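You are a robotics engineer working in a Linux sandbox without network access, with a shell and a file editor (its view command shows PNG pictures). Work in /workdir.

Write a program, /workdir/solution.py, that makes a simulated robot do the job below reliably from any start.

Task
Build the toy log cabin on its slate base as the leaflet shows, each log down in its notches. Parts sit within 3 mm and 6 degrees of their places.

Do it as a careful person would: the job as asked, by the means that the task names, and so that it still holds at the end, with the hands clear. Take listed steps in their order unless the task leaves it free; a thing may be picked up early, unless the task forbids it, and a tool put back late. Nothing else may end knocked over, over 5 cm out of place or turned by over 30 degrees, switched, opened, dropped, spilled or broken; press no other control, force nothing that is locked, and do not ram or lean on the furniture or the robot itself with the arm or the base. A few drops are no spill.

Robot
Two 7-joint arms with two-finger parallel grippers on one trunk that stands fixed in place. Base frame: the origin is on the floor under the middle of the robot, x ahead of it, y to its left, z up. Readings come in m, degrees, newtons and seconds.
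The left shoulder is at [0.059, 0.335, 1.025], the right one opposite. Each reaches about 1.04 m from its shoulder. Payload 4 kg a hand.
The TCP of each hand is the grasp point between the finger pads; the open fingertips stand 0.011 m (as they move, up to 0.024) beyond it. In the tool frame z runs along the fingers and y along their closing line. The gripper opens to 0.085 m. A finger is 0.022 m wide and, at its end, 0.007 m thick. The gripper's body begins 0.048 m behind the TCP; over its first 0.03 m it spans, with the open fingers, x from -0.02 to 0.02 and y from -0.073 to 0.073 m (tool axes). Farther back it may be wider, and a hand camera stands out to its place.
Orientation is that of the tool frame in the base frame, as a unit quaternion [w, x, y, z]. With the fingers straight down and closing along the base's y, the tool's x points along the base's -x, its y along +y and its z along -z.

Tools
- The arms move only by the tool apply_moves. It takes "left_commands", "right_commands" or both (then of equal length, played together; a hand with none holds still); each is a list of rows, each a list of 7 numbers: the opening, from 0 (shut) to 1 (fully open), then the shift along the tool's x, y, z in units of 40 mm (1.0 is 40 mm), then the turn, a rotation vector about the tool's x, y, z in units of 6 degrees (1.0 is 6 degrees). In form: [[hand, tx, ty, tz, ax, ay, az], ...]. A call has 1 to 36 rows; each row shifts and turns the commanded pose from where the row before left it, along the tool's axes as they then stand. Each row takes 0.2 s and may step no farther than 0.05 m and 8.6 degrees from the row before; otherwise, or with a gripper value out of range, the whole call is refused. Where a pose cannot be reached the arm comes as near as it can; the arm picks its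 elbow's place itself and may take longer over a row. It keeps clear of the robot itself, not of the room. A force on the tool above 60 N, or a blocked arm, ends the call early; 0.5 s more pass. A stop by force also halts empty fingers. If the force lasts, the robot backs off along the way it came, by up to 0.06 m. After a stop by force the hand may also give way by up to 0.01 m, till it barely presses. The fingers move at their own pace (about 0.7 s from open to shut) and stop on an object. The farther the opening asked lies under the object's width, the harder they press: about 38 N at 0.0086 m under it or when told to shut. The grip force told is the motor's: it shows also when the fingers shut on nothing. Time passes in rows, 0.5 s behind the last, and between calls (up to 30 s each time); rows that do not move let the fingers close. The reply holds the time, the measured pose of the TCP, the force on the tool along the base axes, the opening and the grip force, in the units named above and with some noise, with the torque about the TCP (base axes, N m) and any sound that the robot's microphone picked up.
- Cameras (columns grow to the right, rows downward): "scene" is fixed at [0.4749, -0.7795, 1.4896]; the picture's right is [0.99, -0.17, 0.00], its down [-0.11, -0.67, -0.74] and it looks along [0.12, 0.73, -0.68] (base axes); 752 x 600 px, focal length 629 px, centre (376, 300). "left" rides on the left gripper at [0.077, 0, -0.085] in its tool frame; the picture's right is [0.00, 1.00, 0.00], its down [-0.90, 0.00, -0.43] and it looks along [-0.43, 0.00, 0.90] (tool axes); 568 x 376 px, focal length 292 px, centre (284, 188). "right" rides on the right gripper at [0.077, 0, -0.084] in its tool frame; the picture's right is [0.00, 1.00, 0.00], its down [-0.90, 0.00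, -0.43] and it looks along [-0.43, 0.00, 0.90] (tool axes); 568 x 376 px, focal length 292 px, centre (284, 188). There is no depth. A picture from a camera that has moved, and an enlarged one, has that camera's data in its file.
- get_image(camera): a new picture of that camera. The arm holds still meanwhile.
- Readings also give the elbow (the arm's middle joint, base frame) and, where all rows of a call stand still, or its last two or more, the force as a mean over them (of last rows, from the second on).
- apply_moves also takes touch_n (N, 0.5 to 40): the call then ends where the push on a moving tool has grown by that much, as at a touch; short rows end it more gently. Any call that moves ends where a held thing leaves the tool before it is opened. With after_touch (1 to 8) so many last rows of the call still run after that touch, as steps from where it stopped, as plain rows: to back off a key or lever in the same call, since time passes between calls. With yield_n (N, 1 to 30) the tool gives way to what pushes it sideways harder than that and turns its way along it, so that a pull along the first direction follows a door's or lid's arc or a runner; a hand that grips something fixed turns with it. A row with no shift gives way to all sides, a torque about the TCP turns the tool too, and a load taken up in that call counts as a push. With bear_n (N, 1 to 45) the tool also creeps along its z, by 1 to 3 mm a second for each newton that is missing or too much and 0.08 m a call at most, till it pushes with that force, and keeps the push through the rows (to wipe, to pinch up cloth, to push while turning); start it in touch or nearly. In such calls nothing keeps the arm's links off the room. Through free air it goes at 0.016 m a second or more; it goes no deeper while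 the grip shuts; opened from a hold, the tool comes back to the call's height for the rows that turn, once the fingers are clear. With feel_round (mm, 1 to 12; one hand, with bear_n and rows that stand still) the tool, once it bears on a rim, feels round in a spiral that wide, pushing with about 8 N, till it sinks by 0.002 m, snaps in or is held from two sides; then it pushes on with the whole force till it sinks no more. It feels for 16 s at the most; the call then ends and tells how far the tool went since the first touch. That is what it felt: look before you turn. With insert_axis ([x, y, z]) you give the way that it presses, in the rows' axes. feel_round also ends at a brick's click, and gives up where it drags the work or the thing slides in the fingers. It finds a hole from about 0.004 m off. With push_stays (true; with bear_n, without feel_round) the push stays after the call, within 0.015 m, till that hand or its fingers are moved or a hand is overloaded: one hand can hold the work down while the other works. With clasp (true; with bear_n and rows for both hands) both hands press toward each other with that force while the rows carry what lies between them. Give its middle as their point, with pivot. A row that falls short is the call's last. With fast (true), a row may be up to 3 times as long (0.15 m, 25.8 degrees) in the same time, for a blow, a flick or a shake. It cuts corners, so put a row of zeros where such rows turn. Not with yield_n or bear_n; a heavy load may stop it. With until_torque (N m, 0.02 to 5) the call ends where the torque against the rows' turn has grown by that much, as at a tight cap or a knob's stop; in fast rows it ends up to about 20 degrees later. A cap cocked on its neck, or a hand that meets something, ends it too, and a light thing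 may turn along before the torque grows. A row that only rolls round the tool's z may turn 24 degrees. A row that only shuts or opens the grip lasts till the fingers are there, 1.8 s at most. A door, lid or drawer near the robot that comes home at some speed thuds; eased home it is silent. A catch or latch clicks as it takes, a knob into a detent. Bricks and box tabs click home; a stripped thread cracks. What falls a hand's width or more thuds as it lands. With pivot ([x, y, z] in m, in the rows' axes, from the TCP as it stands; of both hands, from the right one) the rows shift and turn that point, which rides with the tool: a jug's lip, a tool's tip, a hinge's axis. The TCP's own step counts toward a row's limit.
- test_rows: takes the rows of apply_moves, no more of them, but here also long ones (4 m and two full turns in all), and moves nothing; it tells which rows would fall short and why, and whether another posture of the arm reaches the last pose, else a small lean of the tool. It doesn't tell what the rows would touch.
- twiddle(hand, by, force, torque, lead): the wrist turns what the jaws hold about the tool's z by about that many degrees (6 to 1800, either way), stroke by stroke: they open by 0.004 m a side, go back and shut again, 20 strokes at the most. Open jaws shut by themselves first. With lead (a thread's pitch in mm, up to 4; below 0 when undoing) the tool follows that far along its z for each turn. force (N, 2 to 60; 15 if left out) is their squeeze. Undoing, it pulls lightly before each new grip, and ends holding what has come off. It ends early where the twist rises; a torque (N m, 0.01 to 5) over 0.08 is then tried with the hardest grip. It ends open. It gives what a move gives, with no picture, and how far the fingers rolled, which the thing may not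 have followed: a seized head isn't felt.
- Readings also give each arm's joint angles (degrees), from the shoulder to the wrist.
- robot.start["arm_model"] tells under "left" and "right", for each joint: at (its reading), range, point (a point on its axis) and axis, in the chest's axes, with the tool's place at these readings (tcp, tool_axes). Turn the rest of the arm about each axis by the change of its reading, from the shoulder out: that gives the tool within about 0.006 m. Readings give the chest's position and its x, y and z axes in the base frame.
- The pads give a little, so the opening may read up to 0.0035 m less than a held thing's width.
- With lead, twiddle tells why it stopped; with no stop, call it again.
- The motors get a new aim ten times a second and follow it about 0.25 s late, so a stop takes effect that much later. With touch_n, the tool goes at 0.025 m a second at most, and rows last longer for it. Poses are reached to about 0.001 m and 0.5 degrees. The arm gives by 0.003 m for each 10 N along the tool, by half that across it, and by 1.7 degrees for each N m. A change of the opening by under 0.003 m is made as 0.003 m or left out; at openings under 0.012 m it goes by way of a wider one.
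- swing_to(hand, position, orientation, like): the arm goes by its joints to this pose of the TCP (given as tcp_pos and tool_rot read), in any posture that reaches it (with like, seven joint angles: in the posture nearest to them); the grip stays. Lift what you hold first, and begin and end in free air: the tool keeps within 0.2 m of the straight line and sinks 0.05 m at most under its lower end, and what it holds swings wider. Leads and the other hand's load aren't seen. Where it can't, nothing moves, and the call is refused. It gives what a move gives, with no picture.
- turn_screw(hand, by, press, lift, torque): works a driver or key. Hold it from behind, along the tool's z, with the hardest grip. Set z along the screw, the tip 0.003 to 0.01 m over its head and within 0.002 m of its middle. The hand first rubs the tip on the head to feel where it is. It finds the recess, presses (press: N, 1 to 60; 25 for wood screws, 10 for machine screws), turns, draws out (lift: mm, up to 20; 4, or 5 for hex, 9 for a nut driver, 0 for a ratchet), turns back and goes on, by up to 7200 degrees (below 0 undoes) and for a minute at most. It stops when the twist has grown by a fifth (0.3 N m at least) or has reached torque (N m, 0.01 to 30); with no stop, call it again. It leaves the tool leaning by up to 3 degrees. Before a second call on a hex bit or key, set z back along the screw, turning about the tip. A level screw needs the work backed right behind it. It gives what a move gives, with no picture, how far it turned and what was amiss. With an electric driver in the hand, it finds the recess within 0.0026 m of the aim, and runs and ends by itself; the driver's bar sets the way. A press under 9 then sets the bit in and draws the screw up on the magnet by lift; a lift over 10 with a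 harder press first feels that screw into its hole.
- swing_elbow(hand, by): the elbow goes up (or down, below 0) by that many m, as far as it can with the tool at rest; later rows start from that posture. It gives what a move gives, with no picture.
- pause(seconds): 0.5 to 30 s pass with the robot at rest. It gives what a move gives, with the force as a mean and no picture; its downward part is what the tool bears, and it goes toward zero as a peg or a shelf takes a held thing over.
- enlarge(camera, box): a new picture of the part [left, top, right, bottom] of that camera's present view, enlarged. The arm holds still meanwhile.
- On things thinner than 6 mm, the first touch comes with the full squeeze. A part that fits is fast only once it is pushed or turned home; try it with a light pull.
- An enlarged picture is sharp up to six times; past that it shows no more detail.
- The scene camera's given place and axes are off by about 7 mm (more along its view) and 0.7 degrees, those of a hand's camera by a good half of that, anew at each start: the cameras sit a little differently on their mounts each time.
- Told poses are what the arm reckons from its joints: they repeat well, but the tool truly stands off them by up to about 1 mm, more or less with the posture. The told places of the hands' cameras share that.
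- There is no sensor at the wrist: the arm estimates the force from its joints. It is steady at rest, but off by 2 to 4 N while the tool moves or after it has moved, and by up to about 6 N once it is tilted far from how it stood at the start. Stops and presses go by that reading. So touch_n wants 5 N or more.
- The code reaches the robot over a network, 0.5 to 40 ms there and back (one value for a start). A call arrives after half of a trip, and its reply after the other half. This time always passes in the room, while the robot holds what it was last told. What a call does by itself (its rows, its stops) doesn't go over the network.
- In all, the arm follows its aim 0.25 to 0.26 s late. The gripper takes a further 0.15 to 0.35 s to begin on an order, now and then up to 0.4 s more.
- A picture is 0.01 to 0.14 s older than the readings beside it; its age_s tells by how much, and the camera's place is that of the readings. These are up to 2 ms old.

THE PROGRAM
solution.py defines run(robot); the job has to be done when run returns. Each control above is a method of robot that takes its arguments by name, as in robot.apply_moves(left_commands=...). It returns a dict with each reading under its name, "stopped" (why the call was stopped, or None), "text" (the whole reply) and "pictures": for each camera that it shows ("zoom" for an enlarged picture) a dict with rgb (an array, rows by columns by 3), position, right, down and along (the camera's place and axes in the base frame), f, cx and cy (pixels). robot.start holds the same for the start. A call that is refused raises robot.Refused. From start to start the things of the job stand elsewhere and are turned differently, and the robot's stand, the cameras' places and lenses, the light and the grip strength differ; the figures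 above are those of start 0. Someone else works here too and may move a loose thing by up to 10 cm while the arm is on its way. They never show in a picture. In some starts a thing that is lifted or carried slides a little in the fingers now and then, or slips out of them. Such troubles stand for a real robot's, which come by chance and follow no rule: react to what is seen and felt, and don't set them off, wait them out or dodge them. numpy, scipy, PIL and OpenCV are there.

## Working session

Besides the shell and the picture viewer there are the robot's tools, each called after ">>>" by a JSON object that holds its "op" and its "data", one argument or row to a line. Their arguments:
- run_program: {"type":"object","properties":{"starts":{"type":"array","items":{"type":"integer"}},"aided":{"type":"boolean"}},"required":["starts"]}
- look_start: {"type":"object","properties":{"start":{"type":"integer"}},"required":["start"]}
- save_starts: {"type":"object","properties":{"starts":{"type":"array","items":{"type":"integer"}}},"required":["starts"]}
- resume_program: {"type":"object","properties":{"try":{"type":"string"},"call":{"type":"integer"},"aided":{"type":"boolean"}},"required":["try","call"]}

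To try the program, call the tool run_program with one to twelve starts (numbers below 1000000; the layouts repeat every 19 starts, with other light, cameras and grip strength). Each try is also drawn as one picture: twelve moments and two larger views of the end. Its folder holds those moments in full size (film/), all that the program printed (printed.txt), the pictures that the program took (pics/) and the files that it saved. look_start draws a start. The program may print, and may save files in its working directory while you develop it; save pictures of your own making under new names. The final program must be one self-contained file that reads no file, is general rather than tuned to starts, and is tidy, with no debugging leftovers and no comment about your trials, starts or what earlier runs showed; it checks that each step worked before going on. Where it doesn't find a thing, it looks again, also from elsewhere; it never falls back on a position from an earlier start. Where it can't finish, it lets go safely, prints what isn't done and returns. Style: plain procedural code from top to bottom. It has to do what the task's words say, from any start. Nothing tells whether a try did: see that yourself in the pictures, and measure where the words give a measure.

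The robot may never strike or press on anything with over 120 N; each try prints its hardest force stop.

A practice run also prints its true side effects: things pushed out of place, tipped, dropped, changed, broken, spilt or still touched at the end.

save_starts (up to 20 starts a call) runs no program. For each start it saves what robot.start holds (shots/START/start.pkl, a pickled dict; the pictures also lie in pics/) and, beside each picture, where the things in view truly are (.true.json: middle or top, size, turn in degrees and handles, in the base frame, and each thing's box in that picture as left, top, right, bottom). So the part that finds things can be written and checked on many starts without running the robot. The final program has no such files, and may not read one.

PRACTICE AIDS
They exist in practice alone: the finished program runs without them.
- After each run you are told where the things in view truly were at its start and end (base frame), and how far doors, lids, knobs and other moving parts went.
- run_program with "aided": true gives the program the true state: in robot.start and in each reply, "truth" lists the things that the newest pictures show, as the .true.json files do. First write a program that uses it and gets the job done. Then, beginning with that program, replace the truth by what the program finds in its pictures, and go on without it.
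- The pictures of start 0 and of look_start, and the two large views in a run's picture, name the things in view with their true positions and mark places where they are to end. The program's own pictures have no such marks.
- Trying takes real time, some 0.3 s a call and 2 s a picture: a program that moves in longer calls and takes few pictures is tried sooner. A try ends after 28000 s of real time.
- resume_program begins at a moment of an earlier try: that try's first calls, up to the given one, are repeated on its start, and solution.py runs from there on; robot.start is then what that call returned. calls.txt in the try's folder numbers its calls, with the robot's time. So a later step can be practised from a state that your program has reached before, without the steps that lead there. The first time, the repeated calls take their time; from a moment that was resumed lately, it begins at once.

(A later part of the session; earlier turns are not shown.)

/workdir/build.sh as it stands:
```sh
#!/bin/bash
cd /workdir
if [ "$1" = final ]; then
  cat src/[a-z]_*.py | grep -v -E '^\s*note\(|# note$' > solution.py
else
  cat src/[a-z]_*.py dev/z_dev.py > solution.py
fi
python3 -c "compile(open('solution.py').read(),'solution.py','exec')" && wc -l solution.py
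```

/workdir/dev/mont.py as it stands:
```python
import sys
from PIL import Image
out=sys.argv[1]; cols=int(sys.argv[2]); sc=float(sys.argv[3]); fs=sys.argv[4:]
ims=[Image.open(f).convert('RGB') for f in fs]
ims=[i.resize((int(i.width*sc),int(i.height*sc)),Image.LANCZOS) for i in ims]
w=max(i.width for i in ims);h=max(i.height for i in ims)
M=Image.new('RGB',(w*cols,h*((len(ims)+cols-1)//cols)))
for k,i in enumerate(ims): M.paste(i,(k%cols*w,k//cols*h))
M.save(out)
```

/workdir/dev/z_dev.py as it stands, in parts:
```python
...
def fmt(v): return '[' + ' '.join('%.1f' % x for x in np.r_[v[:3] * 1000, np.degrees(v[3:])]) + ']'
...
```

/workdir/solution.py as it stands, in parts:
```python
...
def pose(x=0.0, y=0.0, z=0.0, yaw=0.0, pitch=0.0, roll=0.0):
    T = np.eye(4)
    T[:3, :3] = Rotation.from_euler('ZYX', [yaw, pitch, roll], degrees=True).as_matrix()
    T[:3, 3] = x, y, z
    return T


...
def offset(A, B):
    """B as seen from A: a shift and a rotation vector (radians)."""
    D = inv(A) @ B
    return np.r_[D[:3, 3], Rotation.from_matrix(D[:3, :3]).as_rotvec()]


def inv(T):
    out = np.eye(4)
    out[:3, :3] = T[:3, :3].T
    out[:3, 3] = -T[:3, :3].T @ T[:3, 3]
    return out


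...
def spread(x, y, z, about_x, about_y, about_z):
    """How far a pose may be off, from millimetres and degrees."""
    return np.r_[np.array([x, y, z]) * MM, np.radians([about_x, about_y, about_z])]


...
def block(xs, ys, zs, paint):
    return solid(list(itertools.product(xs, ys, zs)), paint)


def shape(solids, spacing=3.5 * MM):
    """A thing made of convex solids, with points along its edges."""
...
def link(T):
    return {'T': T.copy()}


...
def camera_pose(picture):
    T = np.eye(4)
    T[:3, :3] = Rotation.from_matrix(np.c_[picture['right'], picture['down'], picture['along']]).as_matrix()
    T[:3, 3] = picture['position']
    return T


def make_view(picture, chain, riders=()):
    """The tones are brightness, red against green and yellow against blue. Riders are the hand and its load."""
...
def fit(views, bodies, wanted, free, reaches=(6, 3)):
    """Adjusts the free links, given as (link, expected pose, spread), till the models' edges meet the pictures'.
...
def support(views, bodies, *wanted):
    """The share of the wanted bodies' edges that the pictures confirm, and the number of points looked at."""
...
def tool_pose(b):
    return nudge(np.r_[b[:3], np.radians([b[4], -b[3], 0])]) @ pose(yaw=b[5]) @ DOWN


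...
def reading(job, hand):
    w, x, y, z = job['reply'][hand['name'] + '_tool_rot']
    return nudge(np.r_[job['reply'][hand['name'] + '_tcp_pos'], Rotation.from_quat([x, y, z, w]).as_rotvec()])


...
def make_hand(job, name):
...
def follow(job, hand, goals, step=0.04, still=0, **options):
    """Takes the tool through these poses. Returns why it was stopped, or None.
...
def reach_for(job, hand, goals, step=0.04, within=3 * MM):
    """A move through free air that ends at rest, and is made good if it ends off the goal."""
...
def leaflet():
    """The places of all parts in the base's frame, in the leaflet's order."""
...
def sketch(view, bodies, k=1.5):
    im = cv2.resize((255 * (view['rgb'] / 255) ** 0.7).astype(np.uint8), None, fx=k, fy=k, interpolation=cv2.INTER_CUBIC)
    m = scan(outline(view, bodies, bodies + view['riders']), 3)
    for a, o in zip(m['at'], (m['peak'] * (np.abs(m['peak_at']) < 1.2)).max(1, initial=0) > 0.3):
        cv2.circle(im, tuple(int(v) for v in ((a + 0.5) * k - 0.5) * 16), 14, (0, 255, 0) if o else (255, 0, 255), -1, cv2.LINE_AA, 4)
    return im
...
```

```bash
cd /workdir && cat src/g_build.py dev/z_dev.py
```

```text
# ---------------------------------------------------------------- picking up and setting down

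def holding(job, hand):
    return abs(width(job, hand) - hand['size']) < 4.5 * MM


def back_off(job, hand):
    """Draws the hand straight back, slowly till the fingers are clear."""
    start = hand['aim']
    reach_for(job, hand, between(hand, start, start @ pose(z=-16 * MM), 4 * MM) + [start @ BACK_OFF], 13 * MM)


def pick(job, plan):
    """Looks at the part from close by, takes it and tells whether it is in the hand."""
    hand, part = plan['hand'], plan['part']
    take_turn(job, hand)
    hand['opening'], hand['size'] = min(plan['width'] + 2 * plan['play'], FULL_OPENING), plan['width']
    expected, others = where_is(part), without(standing(job), part)
    if not travel(job, hand, expected @ plan['flip'] @ plan['grip'] @ BACK_OFF):
        return False
    view = take_view(job, hand)
    register(job, view)
    share = slide_to_fit([view], others, part, (8, 4, 2), loose_leeway(job, part, 4))
    note('pre', '%.2f' % share, 'tool', fmt(offset(view['told'], view['chain'][0]['T'])), 'part', fmt(offset(expected, where_is(part))), view=view, job=job)
    if share < 0.72:
        job['loose'] = without(job['loose'], part)
        return False
    goal = as_told(view, where_is(part) @ plan['flip'] @ plan['grip'])
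    reach_for(job, hand, [goal @ pose(z=-40 * MM)], within=1.2 * MM)
    if feel_for(job, hand, goal, 7) < 2 * MM:
        hand['grip'] = link(inv(reading(job, hand)) @ goal @ inv(plan['grip']))
        hand['grip']['T'][1, 3] = inv(plan['grip'])[1, 3]
        set_fingers(job, hand, 0.0)
        note('grip', width(job, hand), job['reply'][hand['name'] + '_contact_force'], fmt(offset(goal, reading(job, hand))))
        if holding(job, hand):
            hand['load'], job['loose'] = part, without(job['loose'], part)
            return True
        set_fingers(job, hand, max(plan['width'], width(job, hand)) + 2 * plan['play'])
    note('blocked', fmt(offset(goal, reading(job, hand))))
    back_off(job, hand)
    return False


def measure_load(job, hand, earlier=None):
    """Measures the held part and the cabin in one picture. Returns the view if both are made out."""
    if not holding(job, hand):
        return None
    view = take_view(job, hand)
    load = view['riders'][1]
    register(job, view, earlier)
    before, slide, results = hand['grip']['T'], link(np.eye(4)), []
    pads = pose(z=fingertip(hand['size']) - 8 * MM)
    grip = link(inv(pads) @ before)
    load['chain'] = [view['chain'][0], link(pads), slide, grip]
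    roll = 3 if 'log' in hand['load']['kind'] and hand['size'] < 0.03 else 0
    for x, z, pitch in sorted(itertools.product((0, -7, 7), (0, 7), (0, -9, 9, -18, 18)), key=np.linalg.norm):
        slide['T'], grip['T'] = pose(x=x * MM, z=z * MM, pitch=pitch), inv(pads) @ before
        free = [(slide, slide['T'], spread(3, 0.7, 3, 0.5, 3, 0.7)), (grip, grip['T'], spread(0, 0, 0, roll, 0, 0))]
        fit([view], standing(job), [load], free, (9, 5, 2))
        results.append((support([view], standing(job), load)[0], pads @ slide['T'] @ grip['T']))
        if results[-1][0] > 0.75:
            break
    share, hand['grip']['T'] = max(results, key=lambda result: result[0])
    load['chain'] = [view['chain'][0], hand['grip']]
    cabin_share = support([view], standing(job), *job['cabin'])[0]
    note('load', len(results), '%.2f %.2f' % (share, cabin_share), 'tool', fmt(offset(view['told'], view['chain'][0]['T'])), 'grip', fmt(offset(before, hand['grip']['T'])), view=view, job=job)
    return view if share > 0.6 and cabin_share > 0.55 else None


def unload(job, hand):
    """Takes the push off a part that has been set down."""
    give = (reading(job, hand) - hand['aim'])[:3, 3]
    follow(job, hand, [shifted(hand['aim'], give * [0.7, 0.7, 1] + [0, 0, 0.3 * MM])], still=1)


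def let_go(job, hand):
    set_fingers(job, hand, hand['size'] + 7 * MM)
    hand['load'] = None
    back_off(job, hand)


def resting_spots(job, hand):
    """Poses of the tool that put the held part on the table: upright if the hand can do that, else turned part of the way."""
    kind, grip = hand['load']['kind'], hand['grip']['T']
    now = hand['aim'] @ grip
    upright = max(likenesses(kind), key=lambda turn: (now @ turn)[2, 2] + turn[0, 0] / 10)
    pitch, roll = Rotation.from_matrix((now @ upright)[:3, :3]).as_euler('ZYX', degrees=True)[1:]
    tilts = [pose(roll=roll * share) for share in np.arange(0, 1.01, 0.1)] if 'log' in kind else [np.eye(4), pose(pitch=pitch, roll=roll)]
    for tilt in tilts:
        rest = resting(kind, tilt) @ upright @ inv(grip)
        if moved(rest, hand_points(hand['size'] + 7 * MM))[:, 2].min() > 0:
            places = itertools.product(np.arange(0.6, 0.8, 0.03), hand['side'] * np.arange(0.0, 0.5, 0.03), range(0, 360, 30))
            spots = [pose(x, y, job['floor'], yaw) @ rest for x, y, yaw in places]
            costs = np.array([effort(hand, spot, hand['aim']) + 2 * strain(hand, spot) for spot in spots])
            yield from [spots[k] for k in np.argsort(costs)[:(costs < 30).sum()]]


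def lay_aside(job, hand):
    """Sets the held part down on a free spot of the table, or failing that right under the hand."""
    part, grip = hand['load'], hand['grip']['T']
    cloud = np.vstack([moved(grip, part['shape']['edges'][::3, :3]), hand_points(hand['size'] + 20 * MM)])
    for spot in resting_spots(job, hand):
        if gap(moved(spot, cloud), standing(job), 25 * MM) >= 25 * MM:
            travel(job, hand, shifted(spot, [0, 0, 25 * MM]))
            break
    if holding(job, hand):
        height = moved(hand['aim'] @ grip, part['shape']['points'])[:, 2].min() - job['floor']
        feel_for(job, hand, shifted(hand['aim'], [0, 0, -height - 8 * MM]), 5)
        unload(job, hand)
        part['chain'] = [link(reading(job, hand) @ grip)]
        job['loose'].append(part)
        note('ASIDE', part['kind'], fmt(offset(np.eye(4), where_is(part))))
        let_go(job, hand)


def lies_off(job, hand, goal, turn):
    """Where the held part is now, seen from where it is to be."""
    return (inv(goal) @ reading(job, hand) @ hand['grip']['T'] @ turn)[:3, 3]


def slide_to(job, hand, goal, turn, x=0.0, y=0.0, down=0.0):
    """Shifts the held part sideways to this spot in the goal's frame, and presses it further. Tells how high it stands."""
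    at = lies_off(job, hand, goal, turn)
    follow(job, hand, [shifted(hand['aim'], goal[:3, :3] @ [x - at[0], y - at[1], -down])], 0.7 * MM, still=1)
    return lies_off(job, hand, goal, turn)[2]


def work_in(job, hand, goal, turn):
    """Lowers the part by touch. If it lands on a rim, it is slid to and fro under a light push till it drops in."""
    kind = hand['load']['kind']
    path = [goal @ step @ turn @ inv(hand['grip']['T']) for step in lead_in(kind)]
    if not reach_for(job, hand, path[1:3], 10 * MM, 0.6 * MM):
        return False
    note('ready', np.round(lies_off(job, hand, goal, turn) * 1e3, 1), job['reply'][hand['name'] + '_joint angles'])
    trim = (hand['aim'] - path[2])[:3, 3]
    for step in path[3:]:
        feel_for(job, hand, shifted(step, trim), 5 if step is path[3] or step is path[-1] else 10)
        note('touch', np.round(lies_off(job, hand, goal, turn) * 1e3, 1), job['reply'][hand['name'] + '_contact_force'])
    x, y, high = lies_off(job, hand, goal, turn)
    if kind == 'roof':
        return holding(job, hand) and high < 2.2 * MM
    if 1.2 * MM < high < 9 * MM and (kind != 'chimney' or high < 3.5 * MM):
        high = slide_to(job, hand, goal, turn, x, y, 3 * MM)
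    sweep, rim = np.array([0.0, -1.0, -2.0, -0.8, 0.4, 1.3, 2.2]) * MM, high
    for x, y in [] if kind == 'chimney' else [(0, y) for y in sweep] + [(x, 0) for x in sweep]:
        if not max(3.5 * MM, rim - 1 * MM) < high < 9 * MM or not holding(job, hand):
            break
        high = slide_to(job, hand, goal, turn, x, y)
        note('slide', np.round(lies_off(job, hand, goal, turn) * 1e3, 1), job['reply'][hand['name'] + '_contact_force'])
    for _ in range(4):
        if high < 1.2 * MM or high > max(3.5 * MM, rim - 1 * MM) or not holding(job, hand):
            break
        high = slide_to(job, hand, goal, turn, *lies_off(job, hand, goal, turn)[:2], 3 * MM)
        note('press', np.round(lies_off(job, hand, goal, turn) * 1e3, 1), job['reply'][hand['name'] + '_contact_force'])
    return holding(job, hand) and high < 1.8 * MM


def set_down(job, hand, slot, turn):
    """Lowers the held part into its place. Returns the view that it went by if it went all the way down, else None."""
    base, view = where_is(job['cabin'][0]), None
    waiting = base @ slot['T'] @ lead_in(slot['kind'])[0] @ turn
    if slot['kind'] == 'roof':
        # The panel hides the cabin from the camera, so that is first looked at from farther back.
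        outlook = waiting @ inv(hand['grip']['T'])
        outlook = shifted(outlook, -80 * MM * outlook[:3, 0] * [1, 1, 0] + [0, 0, 45 * MM])
        view = measure_load(job, hand) if travel(job, hand, outlook) else None
        if view is None:
            return None
    if not travel(job, hand, waiting @ inv(hand['grip']['T'])):
        return None
    for yaw in (0, 0.5, -0.5):
        view = measure_load(job, hand, view)
        if view is None:
            return None
        hover = waiting @ inv(hand['grip']['T'])
        if room(job, base @ slot['T'] @ turn @ inv(hand['grip']['T']), hand['size'], 3 * MM, standing(job)) < -2 * MM:
            note('NO ROOM')
            return None
        if work_in(job, hand, as_told(view, base @ bed(job, slot) @ pose(yaw=yaw)), turn):
            return view
        note('AGAIN')
        reach_for(job, hand, [shifted(hand['aim'], [0, 0, 16 * MM]), hover], 10 * MM)
    return None


def centre(job, hand, slot, turn, earlier):
    """Looks at the part in its seat while it is still held, and shifts it to the middle of its play. Returns the view."""
    part = hand['load']
    unload(job, hand)
    part['chain'] = [link(earlier['chain'][0]['T'] @ inv(earlier['told']) @ reading(job, hand) @ hand['grip']['T'])]
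    build_in(job, slot, part)
    note('held', fmt(offset(part['place'], part['chain'][1]['T'])), job['reply'][hand['name'] + '_contact_force'])
    hand['load'] = None
    view = take_view(job, hand)
    register(job, view, earlier)
    note('seated', '%.2f' % support([view], standing(job), part)[0], fmt(offset(part['place'], part['chain'][1]['T'])), 'tool', fmt(offset(view['told'], view['chain'][0]['T'])), view=view, job=job)
    if support([view], standing(job), part)[0] > 0.6:
        hand['grip']['T'] = inv(view['chain'][0]['T']) @ where_is(part)
        place = where_is(job['cabin'][0]) @ slot['T']
        for _ in range(5):
            push = np.linalg.norm((hand['aim'] - reading(job, hand))[:2, 3])
            if np.linalg.norm(lies_off(job, hand, as_told(view, place), turn)[:2]) < 0.6 * MM or push > 2.5 * MM:
                break
            slide_to(job, hand, as_told(view, place), turn)
            note('centre', np.round(lies_off(job, hand, as_told(view, place), turn) * 1e3, 1), job['reply'][hand['name'] + '_contact_force'])
        now = view['chain'][0]['T'] @ inv(view['told']) @ reading(job, hand) @ hand['grip']['T']
        part['chain'][1]['T'] = inv(where_is(job['cabin'][0])) @ now
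    return view


def confirm(job, hand, slot, earlier, limit):
    """Looks at the part that was just let go. It stays built in if it lies well in its place and the others do too."""
    part, view = slot['part'], take_view(job, hand)
    register(job, view, earlier)
    share = support([view], standing(job), part)[0]
    note('seat', slot['name'], fmt(offset(slot['T'], part['chain'][1]['T'] @ inv(part['place']) @ slot['T'])), 'worst %.2f' % max(map(misfit, job['cabin'][1:])))
    note('confirm', '%.2f' % share, view=view, job=job)
    if share < 0.65 or misfit(part) > limit:
        note('AMISS', slot['name'])
        take_out(job, slot)
        return False
    return not any(doubtful(job, [view], other, 0.4) for other in job['cabin'])


def carry_out(job, plan, limit):
    """Takes a part to its place, or aside. Tells whether it is built in and all went as planned."""
    hand, slot = plan['hand'], plan['slot']
    if not pick(job, plan):
        return False
    view = slot and set_down(job, hand, slot, plan['turn'])
    if view:
        view = centre(job, hand, slot, plan['turn'], view)
        let_go(job, hand)
        return confirm(job, hand, slot, view, limit)
    if holding(job, hand):
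        lay_aside(job, hand)
    note('LOST' if hand['load'] else 'aside', width(job, hand))
    hand['load'] = None
    return False


# ---------------------------------------------------------------- the whole job

def build(job):
    """Fills the places in order. Whenever a step fails, everything is looked over again."""
    setbacks = 0
    for _ in range(45):
        slot = next((slot for slot in job['slots'] if not slot['part']), None)
        if slot is None:
            check_cabin(job, views_of_cabin(job))
            if all(slot['part'] for slot in job['slots']):
                return
            continue
        note('STATE', slot['name'], job=job)
        plan = next_move(job, slot)
        note('PLAN', slot['name'], *([plan['hand']['name'], '%.1f' % plan['cost'], *plan['note'], '' if plan['slot'] else 'ASIDE'] if plan else []), job=job)
        if plan and carry_out(job, plan, 0.6 if setbacks < 2 else 0.9):
            setbacks = 0
            continue
        setbacks += 1
        if setbacks > 8:
            return
        survey(job, 0.03 * (setbacks % 3 - 1))


def finish(job):
    hand = job['working']
    if hand['load'] and holding(job, hand):
        lay_aside(job, hand)
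    park(job, hand)


def run(robot):
    job = {'robot': robot, 'reply': robot.start, 'slots': leaflet(), 'cabin': [], 'loose': [], 'floor': 0.0, 'free out to': 9.0}
    job['hands'] = [make_hand(job, name) for name in ('left', 'right')]
    job['working'] = job['hands'][1]
    try:
        if first_survey(job):
            build(job)
    except robot.Refused as refusal:
        print('The robot refused a move:', refusal)
    finish(job)
    left = [slot['name'] for slot in job['slots'] if not slot['part']]
    print('Not built in: ' + ', '.join(left) if left else 'The cabin is built, and all parts were seen in their places.')


import pickle, time
from PIL import Image
np.set_printoptions(suppress=True, linewidth=200)
NOTES = {'n': 0, 'file': None, 'job': None, 'truth': None, 'calls': 0}
def fmt(v): return '[' + ' '.join('%.1f' % x for x in np.r_[v[:3] * 1000, np.degrees(v[3:])]) + ']'
def pack(view): return {k: (np.round(v).astype(np.uint8) if k == 'rgb' else v) for k, v in view.items() if k not in ('tones', 'colours')}
def sketch(view, bodies, k=1.5):
    im = cv2.resize((255 * (view['rgb'] / 255) ** 0.7).astype(np.uint8), None, fx=k, fy=k, interpolation=cv2.INTER_CUBIC)
    m = scan(outline(view, bodies, bodies + view['riders']), 3)
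    for a, o in zip(m['at'], (m['peak'] * (np.abs(m['peak_at']) < 1.2)).max(1, initial=0) > 0.3):
        cv2.circle(im, tuple(int(v) for v in ((a + 0.5) * k - 0.5) * 16), 14, (0, 255, 0) if o else (255, 0, 255), -1, cv2.LINE_AA, 4)
    return im
def note(tag, *values, view=None, views=None, job=None, quiet=False, extra_body=None):
    NOTES['job'] = job or NOTES['job']
    if NOTES['file'] is None: NOTES['file'] = open('notes.txt', 'w')
    t = NOTES['job']['reply']['t'] if NOTES['job'] else 0
    extra = ''
    strip = lambda b: {k: v for k, v in b.items() if k != 'shape'}
    if tag == 'STATE':
        extra = 'call %d' % NOTES['calls']; quiet = True
        pickle.dump({k: v for k, v in job.items() if k not in ('robot', 'reply')}, open('state%04d.pkl' % NOTES['calls'], 'wb'))
    if view is not None or views is not None:
        NOTES['n'] += 1; extra = '#%d' % NOTES['n']
        bodies = standing(job) + ([extra_body] if extra_body else [])
        im = sketch(view, bodies) if views is None else np.vstack([np.hstack([sketch(v, bodies, 1.3) for v in row]) for row in (views[-4:-2], views[-2:])])
        Image.fromarray(im).save('v%03d.jpg' % NOTES['n'], quality=88)
        pickle.dump(dict(view=view and pack(view), views=views and [pack(v) for v in views], floor=job['floor'], cabin=[strip(b) for b in job['cabin']], loose=[strip(b) for b in job['loose']], truth=NOTES['truth']), open('v%03d.pkl' % NOTES['n'], 'wb'))
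    print('%4.0f' % t, ('~' if quiet else '') + tag, *values, extra, file=NOTES['file'], flush=True)
_run = run
class Spy:
    def __init__(self, robot): self._r = robot
    def __getattr__(self, k):
        v = getattr(self._r, k)
        if k in ('start', 'Refused'): return v
        def call(*a, **kw):
            NOTES['calls'] += 1
            r = v(*a, **kw)
            if r.get('truth') and r.get('pictures'): NOTES['truth'] = r['truth']
            if 'sound' in r['text'] or 'hear' in r['text']: note('SOUND', [l for l in r['text'].split('\n') if 'sound' in l or 'hear' in l])
            return r
        return call
def last_look(robot):
    job = NOTES['job']
    if not job or not job['cabin'] or not NOTES['truth']: return
    base = where_is(job['cabin'][0]); pic = robot.get_image(camera='scene')['pictures']['scene']
    truth = list(NOTES['truth'])
    sl = [t for t in truth if t['name'] == 'slate base']
    view = make_view(pic, [link(camera_pose(pic))])
    for slot in job['slots'][-2:]:
        u, v = pixels(view, moved(inv(camera_pose(pic)), (base @ slot['T'])[:3, 3]))
        robot.enlarge(camera='scene', box=[int(u - 5), int(v - 14), int(u + 5), int(v - 4)])
        truth += NOTES['truth']
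    if sl: base = shifted(base, sl[0]['centre'] - moved(base, np.array([0.015, 0, -0.002])))
    out = []
    for slot in job['slots']:
        goal = base @ slot['T']; pts = SHAPES[slot['kind']]['points']; mid = moved(goal, (pts.min(0) + pts.max(0)) / 2)
        c = [t for t in truth if t['name'].startswith(slot['kind']) and np.linalg.norm(t['centre'] - mid) < 0.012]
        p = slot['part']
        note('final', slot['name'], 'seen', p and fmt(offset(slot['T'], p['chain'][1]['T'] @ inv(p['place']) @ slot['T'])), 'true', c and ((np.array(c[0]['centre']) - mid) @ goal[:3, :3] * 1e3).round(1), c and (c[0]['yaw'], c[0]['tilt']), quiet=True)
def run(robot):
    spy = Spy(robot)
    _run(spy)
    last_look(spy)
    note('END', 'cpu %.0f' % time.process_time())
```

```bash
cd /workdir && cat dev/resume.py | head -40; cat > /tmp/x_cam.py <<'EOF'
def run(robot):
    job = {'robot': robot, 'reply': robot.start, 'slots': leaflet(), 'cabin': [], 'loose': [], 'floor': 0.74, 'free out to': 9.0}
    job['hands'] = [make_hand(job, name) for name in ('left', 'right')]
    job['working'] = job['hands'][1]
    def show(tag, hand):
        before = reading(job, hand)
        pic = robot.get_image(camera=hand['name'])['pictures'][hand['name']]
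        tool = camera_pose(pic) @ inv(hand['told'])
        job['reply'] = robot.pause(seconds=0.5)
        after = reading(job, hand)
        print(tag, hand['name'], 'before', fmt(offset(before, tool)), 'after', fmt(offset(after, tool)), 'base', ((tool - after)[:3, 3] * 1e3).round(1), 'aim', fmt(offset(hand['aim'], after)))
    for hand in job['hands']:
        s = hand['side']
        show('start', hand)
        follow(job, hand, [], still=2); show('still', hand)
        for b in ([0.5, s*0.2, 1.05, 0, 0, 0], [0.7, s*0.2, 1.0, 20, 0, 0], [0.7, s*0.2, 1.0, 20, 0, 90], [0.7, s*0.2, 1.0, 20, 0, -90], [0.7, s*0.0, 0.95, 40, 0, 0], [0.55, s*0.4, 0.95, 0, 0, 0], [0.42, s*0.42, 1.03, 15, 0, 0]):
            reach_for(job, hand, [tool_pose(b)]); show(str(b), hand)
    print(job['reply']['text'])
EOF
cat src/[a-z]_*.py dev/z_dev.py /tmp/x_cam.py > solution.py
```

```text
# usage: resume.py run call [body.py] -> solution.py that goes on from that state
import sys, base64, zlib, glob
blob=base64.b64encode(zlib.compress(open('runs/%s/state%04d.pkl'%(sys.argv[1],int(sys.argv[2])),'rb').read())).decode()
src=''.join(open(f).read() for f in sorted(glob.glob('src/[a-z]_*.py'))+['dev/z_dev.py'])
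src+='\nimport base64,zlib\nJOB=pickle.loads(zlib.decompress(base64.b64decode(%r)))\n'%blob
src+='''
def go(job):
    build(job); finish(job); last_look(job['robot'])
def run(robot):
    job=JOB; job['robot']=Spy(robot); job['reply']=robot.start; NOTES['job']=job; NOTES['calls']=%d
    go(job)
    note('END', 'cpu %%.0f' %% time.process_time())
'''%int(sys.argv[2])
if len(sys.argv)>3: src+=open(sys.argv[3]).read()
compile(src,'s','exec'); open('solution.py','w').write(src)
```

>>> {"op": "run_program", "data": {
  "starts": [2,5],
  "aided": true
}}

```text
start 2: the program ran to its end; ended at 71 s after 52 calls; force stops 0; side effects: none; picture: runs/018_start2/film.png
truly, at the start (base frame, m): slate base middle [0.709, 0.046, 0.754], turned -96.0 degrees; long log middle [0.812, 0.434, 0.752], turned 0.0 degrees; stub log middle [0.539, 0.178, 0.752], turned -83.0 degrees; stub log middle [0.533, 0.081, 0.752], turned -94.0 degrees; short log middle [0.557, 0.318, 0.752], turned -88.0 degrees; short log middle [0.61, 0.308, 0.752], turned -93.0 degrees; long log middle [0.79, 0.353, 0.752], turned 12.0 degrees; stub log middle [0.552, -0.001, 0.752], turned -81.0 degrees; stub log middle [0.545, -0.093, 0.752], turned -82.0 degrees; short log middle [0.529, -0.254, 0.752], turned -86.0 degrees; short log middle [0.614, -0.253, 0.752], turned -96.0 degrees; long log middle [0.756, 0.276, 0.752], turned 4.0 degrees; long log middle [0.759, 0.22, 0.752], turned -1.0 degrees; gable middle [0.791, -0.13, 0.768], turned -6.0 degrees; gable middle [0.769, -0.227, 0.768], turned 3.0 degrees; chimney middle [0.564, -0.446, 0.811], turned 9.0 degrees
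truly, at the end (base frame, m): slate base middle [0.709, 0.046, 0.754], turned -96.0 degrees; long log middle [0.812, 0.434, 0.752], turned 0.0 degrees; stub log middle [0.539, 0.178, 0.752], turned -83.0 degrees; stub log middle [0.533, 0.081, 0.752], turned -94.0 degrees; short log middle [0.557, 0.318, 0.752], turned -88.0 degrees; short log middle [0.61, 0.308, 0.752], turned -93.0 degrees; long log middle [0.79, 0.353, 0.752], turned 12.0 degrees; stub log middle [0.552, -0.001, 0.752], turned -81.0 degrees; stub log middle [0.545, -0.093, 0.752], turned -82.0 degrees; short log middle [0.529, -0.254, 0.752], turned -86.0 degrees; short log middle [0.614, -0.253, 0.752], turned -96.0 degrees; long log middle [0.756, 0.276, 0.752], turned 4.0 degrees; long log middle [0.759, 0.22, 0.752], turned -1.0 degrees; gable middle [0.791, -0.13, 0.768], turned -6.0 degrees; gable middle [0.769, -0.227, 0.768], turned 3.0 degrees; chimney middle [0.564, -0.446, 0.811], turned 9.0 degrees
 left before [-0.9 -0.8 -0.1 0.2 -0.1 -0.1] after [-1.0 -1.0 -0.1 0.2 -0.1 -0.1] base [-1.   1.   0.1] aim [0.3 -0.0 0.3 -0.1 0.3 0.1]
[0.42, 0.42, 1.03, 15, 0, 0] left before [-1.6 -0.9 -0.5 0.1 -0.0 -0.1] after [-1.5 -0.8 -0.6 0.1 -0.0 -0.1] base [-1.6  0.8  0.1] aim [0.0 -0.3 0.3 -0.0 0.1 0.3]
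start right before [-0.1 0.1 -0.1 0.0 -0.0 -0.0] after [-0.1 0.1 -0.1 0.0 -0.0 -0.0] base [0.1 0.1 0.1] aim [0.0 -0.1 -0.0 0.0 0.0 0.0]
still right before [-0.1 0.1 0.0 0.0 0.0 -0.0] after [-0.1 0.1 0.0 0.0 0.0 -0.0] base [0.1 0.1 0. ] aim [0.0 -0.1 -0.0 0.0 0.0 0.0]
[0.5, -0.2, 1.05, 0, 0, 0] right before [-1.0 -1.1 -0.3 0.1 -0.1 0.0] after [-1.0 -1.1 -0.5 0.1 -0.0 0.0] base [-1.   1.1  0.5] aim [-0.2 0.0 -0.2 0.1 -0.1 0.2]
[0.7, -0.2, 1.0, 20, 0, 0] right before [-0.8 -1.3 -0.1 0.1 -0.1 -0.0] after [-0.6 -1.3 0.0 0.1 -0.1 -0.0] base [-0.6  1.3 -0.2] aim [-0.2 0.3 -0.2 -0.2 0.0 0.2]
[0.7, -0.2, 1.0, 20, 0, 90] right before [-0.1 -0.8 -0.1 0.0 0.1 0.1] after [-0.1 -0.8 -0.1 0.0 -0.1 0.0] base [-0.8 -0.1 -0.2] aim [-0.0 -0.0 -0.1 -0.2 -0.0 0.2]
[0.7, -0.2, 1.0, 20, 0, -90] right before [-1.0 -0.3 -0.2 -0.1 -0.1 -0.1] after [-0.9 -0.2 -0.1 -0.0 -0.0 0.1] base [0.2 0.9 0.2] aim [0.0 -0.1 -0.1 -0.1 -0.2 -0.1]
[0.7, -0.0, 0.95, 40, 0, 0] right before [-0.7 -0.8 -0.3 0.0 -0.1 0.0] after [-1.1 -0.8 0.3 0.0 -0.1 0.0] base [-0.7  0.8 -0.9] aim [0.4 -0.0 -0.5 -0.2 -0.0 0.2]
[0.55, -0.4, 0.95, 0, 0, 0] right before [-1.2 -1.0 -0.2 0.1 -0.1 0.0] after [-1.3 -0.8 -0.2 0.1 -0.2 0.0] base [-1.3  0.8  0.2] aim [-0.4 -0.0 -0.4 -0.2 0.2 0.1]
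[0.42, -0.42, 1.03, 15, 0, 0] right before [-1.1 -0.9 -0.3 0.1 -0.1 -0.0] after [-1.3 -1.0 -0.4 0.1 -0.1 -0.0] base [-1.4  1.   0. ] aim [0.2 -0.2 -0.3 -0.0 0.2 0.1]
t: 71.1
left_tcp_pos: [0.4203, 0.4203, 1.0297]
left_tool_rot: [0.0, 0.991, -0.003, 0.131]
left_contact_force: [1.3, 0.5, -0.1]
left_mean force: [1.38, 0.53, -0.19]
left_torque: [-0.02, 0.16, 0.06]
left_gripper_width: 0.0852
left_grip_force: 0.1
left_joint angles: [-10.6, 0.1, 7.6, 111.8, -5.8, 53.9, 21.3]
left_elbow: [0.061, 0.3362, 1.446]
right_tcp_pos: [0.4201, -0.4195, 1.0306]
right_tool_rot: [0.0, 0.991, -0.001, 0.132]
right_contact_force: [-0.3, 1.9, 0.9]
right_mean force: [-0.3, 1.92, 0.91]
right_torque: [-0.27, 0.32, -0.14]
right_gripper_width: 0.0852
right_grip_force: 0.0
right_joint angles: [-32.0, 0.5, -14.0, 111.2, -5.5, 53.9, 20.6]
right_elbow: [0.0592, -0.3361, 1.446]
chest position: [0.0, 0.0001, 1.0247]
chest axes: [[1.0, 0.0, 0.0], [0.0, 1.0, 0.0], [0.0, 0.0, 1.0]]

start 5: the program ran to its end; ended at 70 s after 52 calls; force stops 0; side effects: none; picture: runs/018_start5/film.png
truly, at the start (base frame, m): slate base middle [0.71, 0.056, 0.754], turned -93.0 degrees; long log middle [0.861, 0.434, 0.752], turned 18.0 degrees; stub log middle [0.542, 0.169, 0.752], turned -100.0 degrees; stub log middle [0.57, 0.084, 0.752], turned -84.0 degrees; short log middle [0.559, 0.343, 0.752], turned -97.0 degrees; short log middle [0.618, 0.296, 0.752], turned -89.0 degrees; long log middle [0.77, 0.337, 0.752], turned 3.0 degrees; stub log middle [0.555, -0.019, 0.752], turned -98.0 degrees; stub log middle [0.557, -0.118, 0.752], turned -92.0 degrees; short log middle [0.537, -0.245, 0.752], turned -97.0 degrees; short log middle [0.603, -0.256, 0.752], turned -98.0 degrees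; long log middle [0.768, 0.275, 0.752], turned -4.0 degrees; long log middle [0.765, 0.224, 0.752], turned -1.0 degrees; gable middle [0.835, -0.138, 0.768], turned 5.0 degrees; gable middle [0.731, -0.204, 0.768], turned 0.0 degrees; chimney middle [0.547, -0.406, 0.811], turned -8.0 degrees
truly, at the end (base frame, m): slate base middle [0.71, 0.056, 0.754], turned -93.0 degrees; long log middle [0.861, 0.434, 0.752], turned 18.0 degrees; stub log middle [0.542, 0.169, 0.752], turned -100.0 degrees; stub log middle [0.57, 0.084, 0.752], turned -84.0 degrees; short log middle [0.559, 0.343, 0.752], turned -97.0 degrees; short log middle [0.618, 0.296, 0.752], turned -89.0 degrees; long log middle [0.77, 0.337, 0.752], turned 3.0 degrees; stub log middle [0.557, -0.118, 0.752], turned -92.0 degrees; short log middle [0.537, -0.245, 0.752], turned -97.0 degrees; short log middle [0.603, -0.256, 0.752], turned -98.0 degrees; long log middle [0.768, 0.275, 0.752], turned -4.0 degrees; long log middle [0.765, 0.224, 0.752], turned -1.0 degrees; gable middle [0.835, -0.138, 0.768], turned 5.0 degrees; gable middle [0.731, -0.204, 0.768], turned 0.0 degrees; chimney middle [0.547, -0.406, 0.811], turned -8.0 degrees; roof panel middle [0.706, -0.34, 0.748], turned -99.0 degrees
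.4, 0.95, 0, 0, 0] left before [-1.0 0.8 -0.0 -0.1 0.1 0.1] after [-1.1 0.5 -0.0 -0.1 -0.0 0.1] base [-1.1 -0.5  0. ] aim [0.0 0.1 0.0 -0.1 0.0 -0.2]
[0.42, 0.42, 1.03, 15, 0, 0] left before [-1.2 0.8 -0.0 -0.1 0.1 0.0] after [-1.5 0.9 -0.2 -0.1 0.1 0.0] base [-1.5 -0.9 -0.2] aim [0.0 0.2 0.1 0.0 -0.1 -0.1]
start right before [-0.1 0.1 -0.0 0.0 -0.0 -0.0] after [-0.1 0.1 -0.0 0.0 -0.0 -0.0] base [0.1 0.1 0. ] aim [0.1 0.0 -0.0 0.0 0.0 0.0]
still right before [-0.1 0.1 0.0 -0.0 0.0 0.0] after [-0.1 0.1 0.0 -0.0 0.0 0.0] base [0.1 0.1 0. ] aim [0.1 0.0 -0.0 0.0 0.0 0.0]
[0.5, -0.2, 1.05, 0, 0, 0] right before [-1.0 0.8 -0.3 -0.1 -0.0 -0.0] after [-1.0 0.8 -0.4 -0.1 -0.0 0.1] base [-1.  -0.8  0.3] aim [0.1 0.3 0.7 0.3 0.0 -0.2]
[0.7, -0.2, 1.0, 20, 0, 0] right before [-0.6 0.9 -0.3 0.0 -0.1 -0.1] after [-0.5 0.9 -0.1 -0.1 -0.1 -0.1] base [-0.5 -0.9 -0.1] aim [-0.3 0.2 -0.2 -0.3 0.0 0.3]
[0.7, -0.2, 1.0, 20, 0, 90] right before [-0.2 0.3 -0.2 0.0 -0.0 0.1] after [-0.2 0.2 0.0 0.0 0.0 -0.1] base [ 0.2 -0.2  0. ] aim [-0.3 -0.0 0.0 -0.2 0.1 0.2]
[0.7, -0.2, 1.0, 20, 0, -90] right before [0.2 0.8 -0.3 0.0 -0.0 -0.1] after [0.2 0.8 -0.2 -0.1 0.1 -0.0] base [-0.8 -0.2 -0.1] aim [0.4 0.0 -0.0 0.1 -0.2 0.2]
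[0.7, -0.0, 0.95, 40, 0, 0] right before [-0.8 0.6 -0.4 0.1 0.0 -0.0] after [-1.0 0.5 -0.3 -0.0 0.0 -0.1] base [-0.9 -0.4 -0.4] aim [0.2 0.0 0.1 -0.0 0.2 0.4]
[0.55, -0.4, 0.95, 0, 0, 0] right before [-0.7 0.8 0.1 -0.1 -0.0 -0.1] after [-0.8 0.9 0.1 -0.1 -0.0 -0.1] base [-0.8 -0.8 -0.1] aim [-0.6 -0.1 0.0 0.1 -0.0 0.5]
[0.42, -0.42, 1.03, 15, 0, 0] right before [-0.4 0.8 0.1 -0.1 0.1 -0.1] after [-0.5 0.9 -0.2 -0.1 0.1 -0.1] base [-0.5 -0.9  0.1] aim [-0.2 -0.1 0.3 0.1 0.1 0.4]
t: 70.0
left_tcp_pos: [0.4198, 0.4193, 1.0301]
left_tool_rot: [0.0, 0.991, 0.001, 0.13]
left_contact_force: [-0.3, 0.5, -1.3]
left_mean force: [-0.29, 0.53, -1.33]
left_torque: [0.16, -0.14, -0.25]
left_gripper_width: 0.0851
left_grip_force: 0.0
left_joint angles: [-19.8, 0.3, -1.9, 111.5, -5.6, 54.1, 20.6]
left_elbow: [0.0603, 0.336, 1.4459]
right_tcp_pos: [0.4195, -0.4199, 1.0294]
right_tool_rot: [-0.001, 0.991, -0.003, 0.131]
right_contact_force: [-0.1, -0.5, 0.5]
right_mean force: [-0.11, -0.52, 0.48]
right_torque: [0.11, 0.0, 0.1]
right_gripper_width: 0.0851
right_grip_force: 0.2
right_joint angles: [-28.0, 0.5, -9.9, 111.4, -5.6, 53.8, 20.5]
right_elbow: [0.0599, -0.3362, 1.4458]
chest position: [0.0002, -0.0002, 1.0248]
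chest axes: [[1.0, 0.0, 0.0], [0.0, 1.0, 0.0], [0.0, 0.0, 1.0]]
```

```bash
cd /workdir && ./build.sh && ls shots/0 shots/0/pics; python3 - <<'EOF'
import json,glob
names=set()
for f in glob.glob('shots/*/pics/*.true.json'):
    d=json.load(open(f))
    for t in (d if isinstance(d,list) else d.get('things',d)):
        names.add(t['name'])
print(names)
EOF
python3 dev/mont.py dev/m.png 3 0.8 shots/0/pics/000_scene.png shots/3/pics/000_scene.png shots/5/pics/000_scene.png shots/7/pics/000_scene.png shots/10/pics/000_scene.png shots/15/pics/000_scene.png
```

```text
1545 solution.py
shots/0:
pics
start.pkl

shots/0/pics:
000_left.json
000_left.png
000_left.true.json
000_right.json
000_right.png
000_right.true.json
000_scene.json
000_scene.png
000_scene.true.json
{'stub log', 'gable', 'slate base', 'long log', 'chimney', 'short log'}
```

View /workdir/dev/m.png

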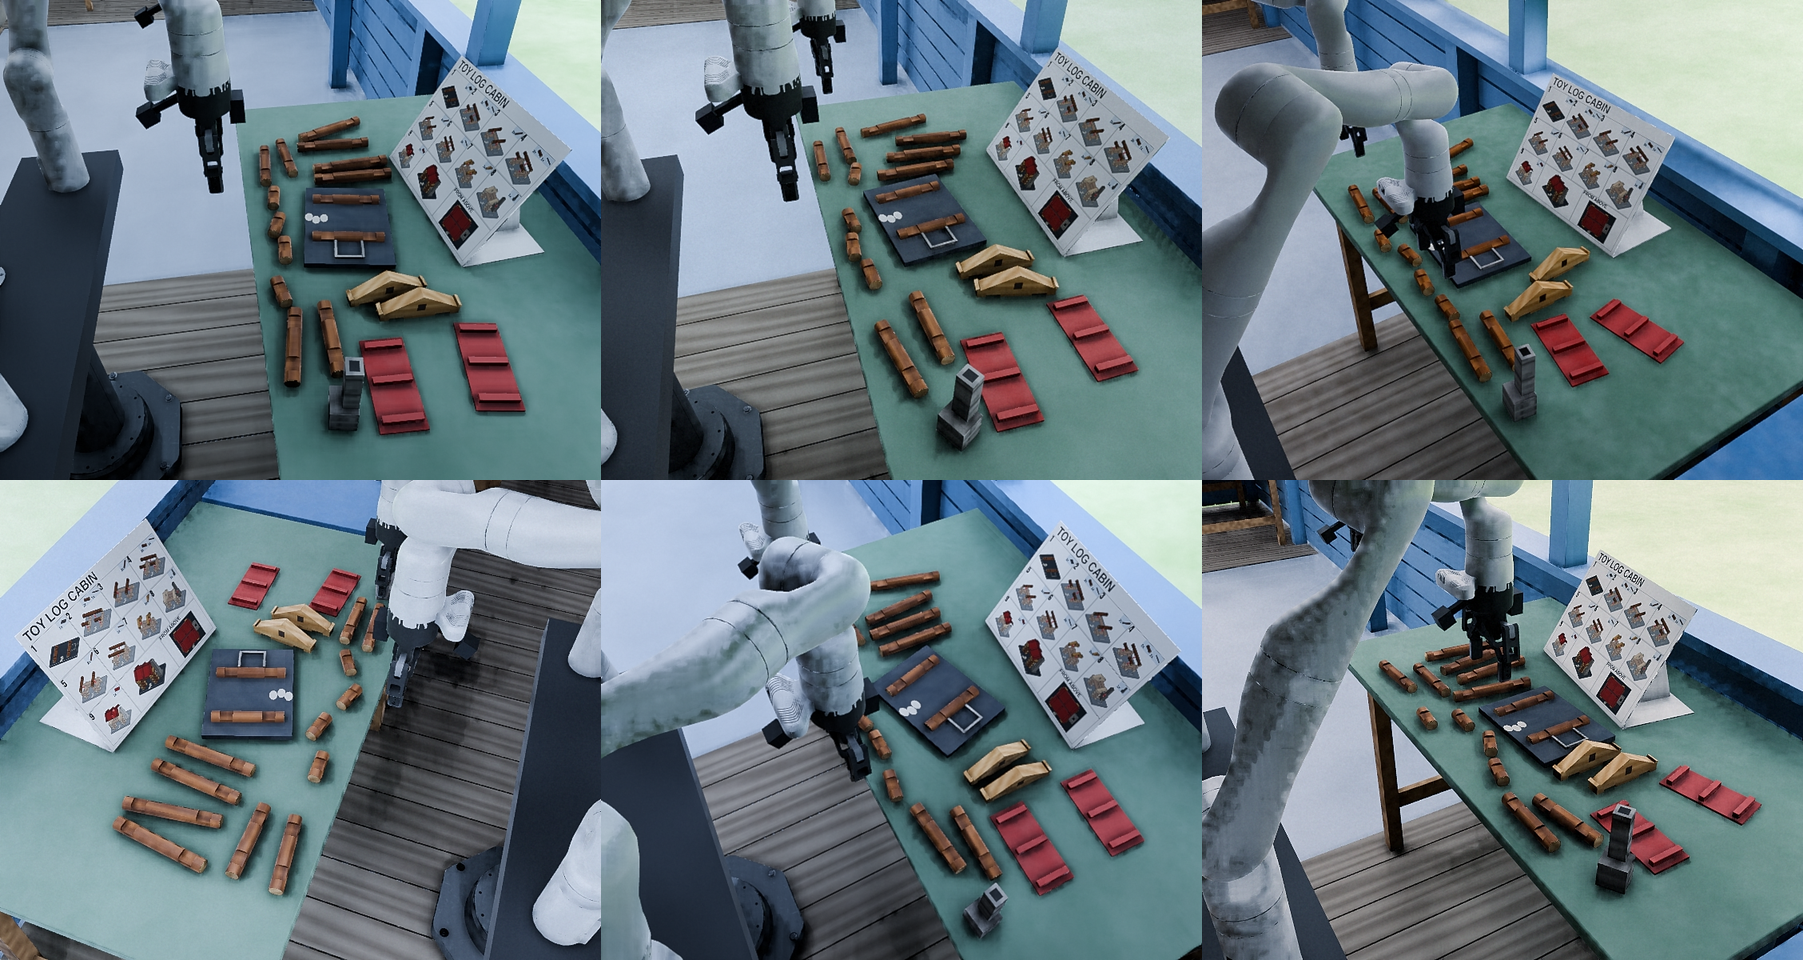

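```bash
cd /workdir && cat > dev/t26.py <<'EOF'
import sys, pickle, json
exec(open('solution.py').read())
from scipy.optimize import least_squares
for s in range(19):
    st = pickle.load(open('shots/%d/start.pkl' % s, 'rb')); pic = st['pictures']['scene']
    tr = json.load(open('shots/%d/pics/000_scene.true.json' % s)); tr = tr if isinstance(tr, list) else tr['things']
    sl = [t for t in tr if t['name'] == 'slate base']
    rgb = cv2.GaussianBlur(np.asarray(pic['rgb'], np.float32), (0, 0), 1); C = camera_pose(pic); view = make_view(pic, [link(C)])
    board = shape([block((0, 2), (-160, 160), (0, 240), 'paper')])
    best = []
    for x, y, yaw in itertools.product((0.88, 0.92), (-0.02, 0.04, 0.1), (-8, 8)):
        body = {'shape': board, 'chain': [link(pose(x, y, 0.742, yaw)), link(pose(pitch=25))]}
        fit([view], [body], [body], [(body['chain'][0], body['chain'][0]['T'], spread(40, 40, 5, 0, 0, 10)), (body['chain'][1], body['chain'][1]['T'], spread(0, 0, 0, 0, 10, 0))], (40, 25, 15, 8, 4))
        best.append((support([view], [body], body)[0], body))
    sh, body = max(best, key=lambda r: r[0])
    print(s, '%.2f' % sh, fmt(offset(np.eye(4), body['chain'][0]['T'])), fmt(offset(np.eye(4), body['chain'][1]['T']))[-12:], sl and (sl[0]['centre'], sl[0]['yaw']))
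    if s < 6: Image.fromarray(sketch(view, [body], 1)).save('dev/l%d.png' % s)
EOF
python3 dev/t26.py; python3 dev/mont.py dev/m.png 3 0.8 dev/l[0-5].png
```

```text
0 0.56 [919.1 89.2 730.1 0.0 0.0 3.8] .0 25.0 0.0] ([0.71, 0.047, 0.754], -100.0)
1 0.51 [937.6 72.0 725.3 0.0 -0.0 -12.7] .0 23.0 0.0] ([0.718, 0.01, 0.754], -99.0)
2 0.56 [924.5 -68.8 749.1 -0.0 0.0 7.6] 0 17.5 -0.0] ([0.709, 0.046, 0.754], -96.0)
3 0.55 [965.7 125.4 722.0 -0.0 -0.0 -0.7] 0 21.5 -0.0] ([0.704, 0.043, 0.754], -84.0)
4 0.55 [890.9 -63.2 747.0 0.0 0.0 -3.7] .0 22.1 0.0] ([0.703, 0.054, 0.754], -95.0)
5 0.57 [948.5 40.4 716.5 -0.0 -0.0 3.7] 0 23.7 -0.0] ([0.71, 0.056, 0.754], -93.0)
6 0.60 [939.7 -8.0 696.8 -0.0 -0.0 11.1] 0 28.6 -0.0] ([0.717, 0.035, 0.754], -101.0)
7 0.51 [975.2 59.6 735.7 0.0 -0.0 -5.0] .0 20.2 0.0] ([0.763, 0.029, 0.754], -71.0)
8 0.57 [889.0 75.3 751.4 -0.0 0.0 -1.4] 0 15.9 -0.0] ([0.721, 0.052, 0.754], -96.0)
9 0.63 [947.5 26.3 706.6 0.0 0.0 6.2] .0 29.3 0.0] ([0.703, 0.011, 0.754], -94.0)
10 0.55 [928.5 -35.1 739.6 0.0 -0.0 -5.2] .0 19.3 0.0] ([0.723, 0.042, 0.754], -74.0)
11 0.56 [936.1 112.4 725.1 -0.0 -0.0 5.6] 0 25.7 -0.0] ([0.748, 0.04, 0.754], -85.0)
12 0.52 [901.1 82.7 731.8 0.0 -0.0 -1.7] .0 20.7 0.0] ([0.758, 0.036, 0.754], -106.0)
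13 0.54 [970.7 152.3 737.0 0.0 -0.0 -8.4] .0 18.1 0.0] ([0.701, 0.048, 0.754], -94.0)
14 0.59 [944.5 90.5 737.7 0.0 -0.0 2.1] .0 12.8 0.0] ([0.703, 0.057, 0.754], -89.0)
15 0.62 [940.2 121.2 729.0 0.0 -0.0 -9.7] .0 27.5 0.0] ([0.757, 0.009, 0.754], -88.0)
16 0.64 [958.2 14.6 742.5 -0.0 0.0 -2.2] 0 26.5 -0.0] ([0.703, 0.009, 0.754], -95.0)
17 0.60 [955.2 188.3 712.6 0.0 0.0 14.0] .0 29.0 0.0] ([0.732, 0.035, 0.754], -78.0)
18 0.58 [973.2 13.1 748.7 0.0 0.0 4.3] .0 18.3 0.0] ([0.718, 0.055, 0.754], -91.0)
```

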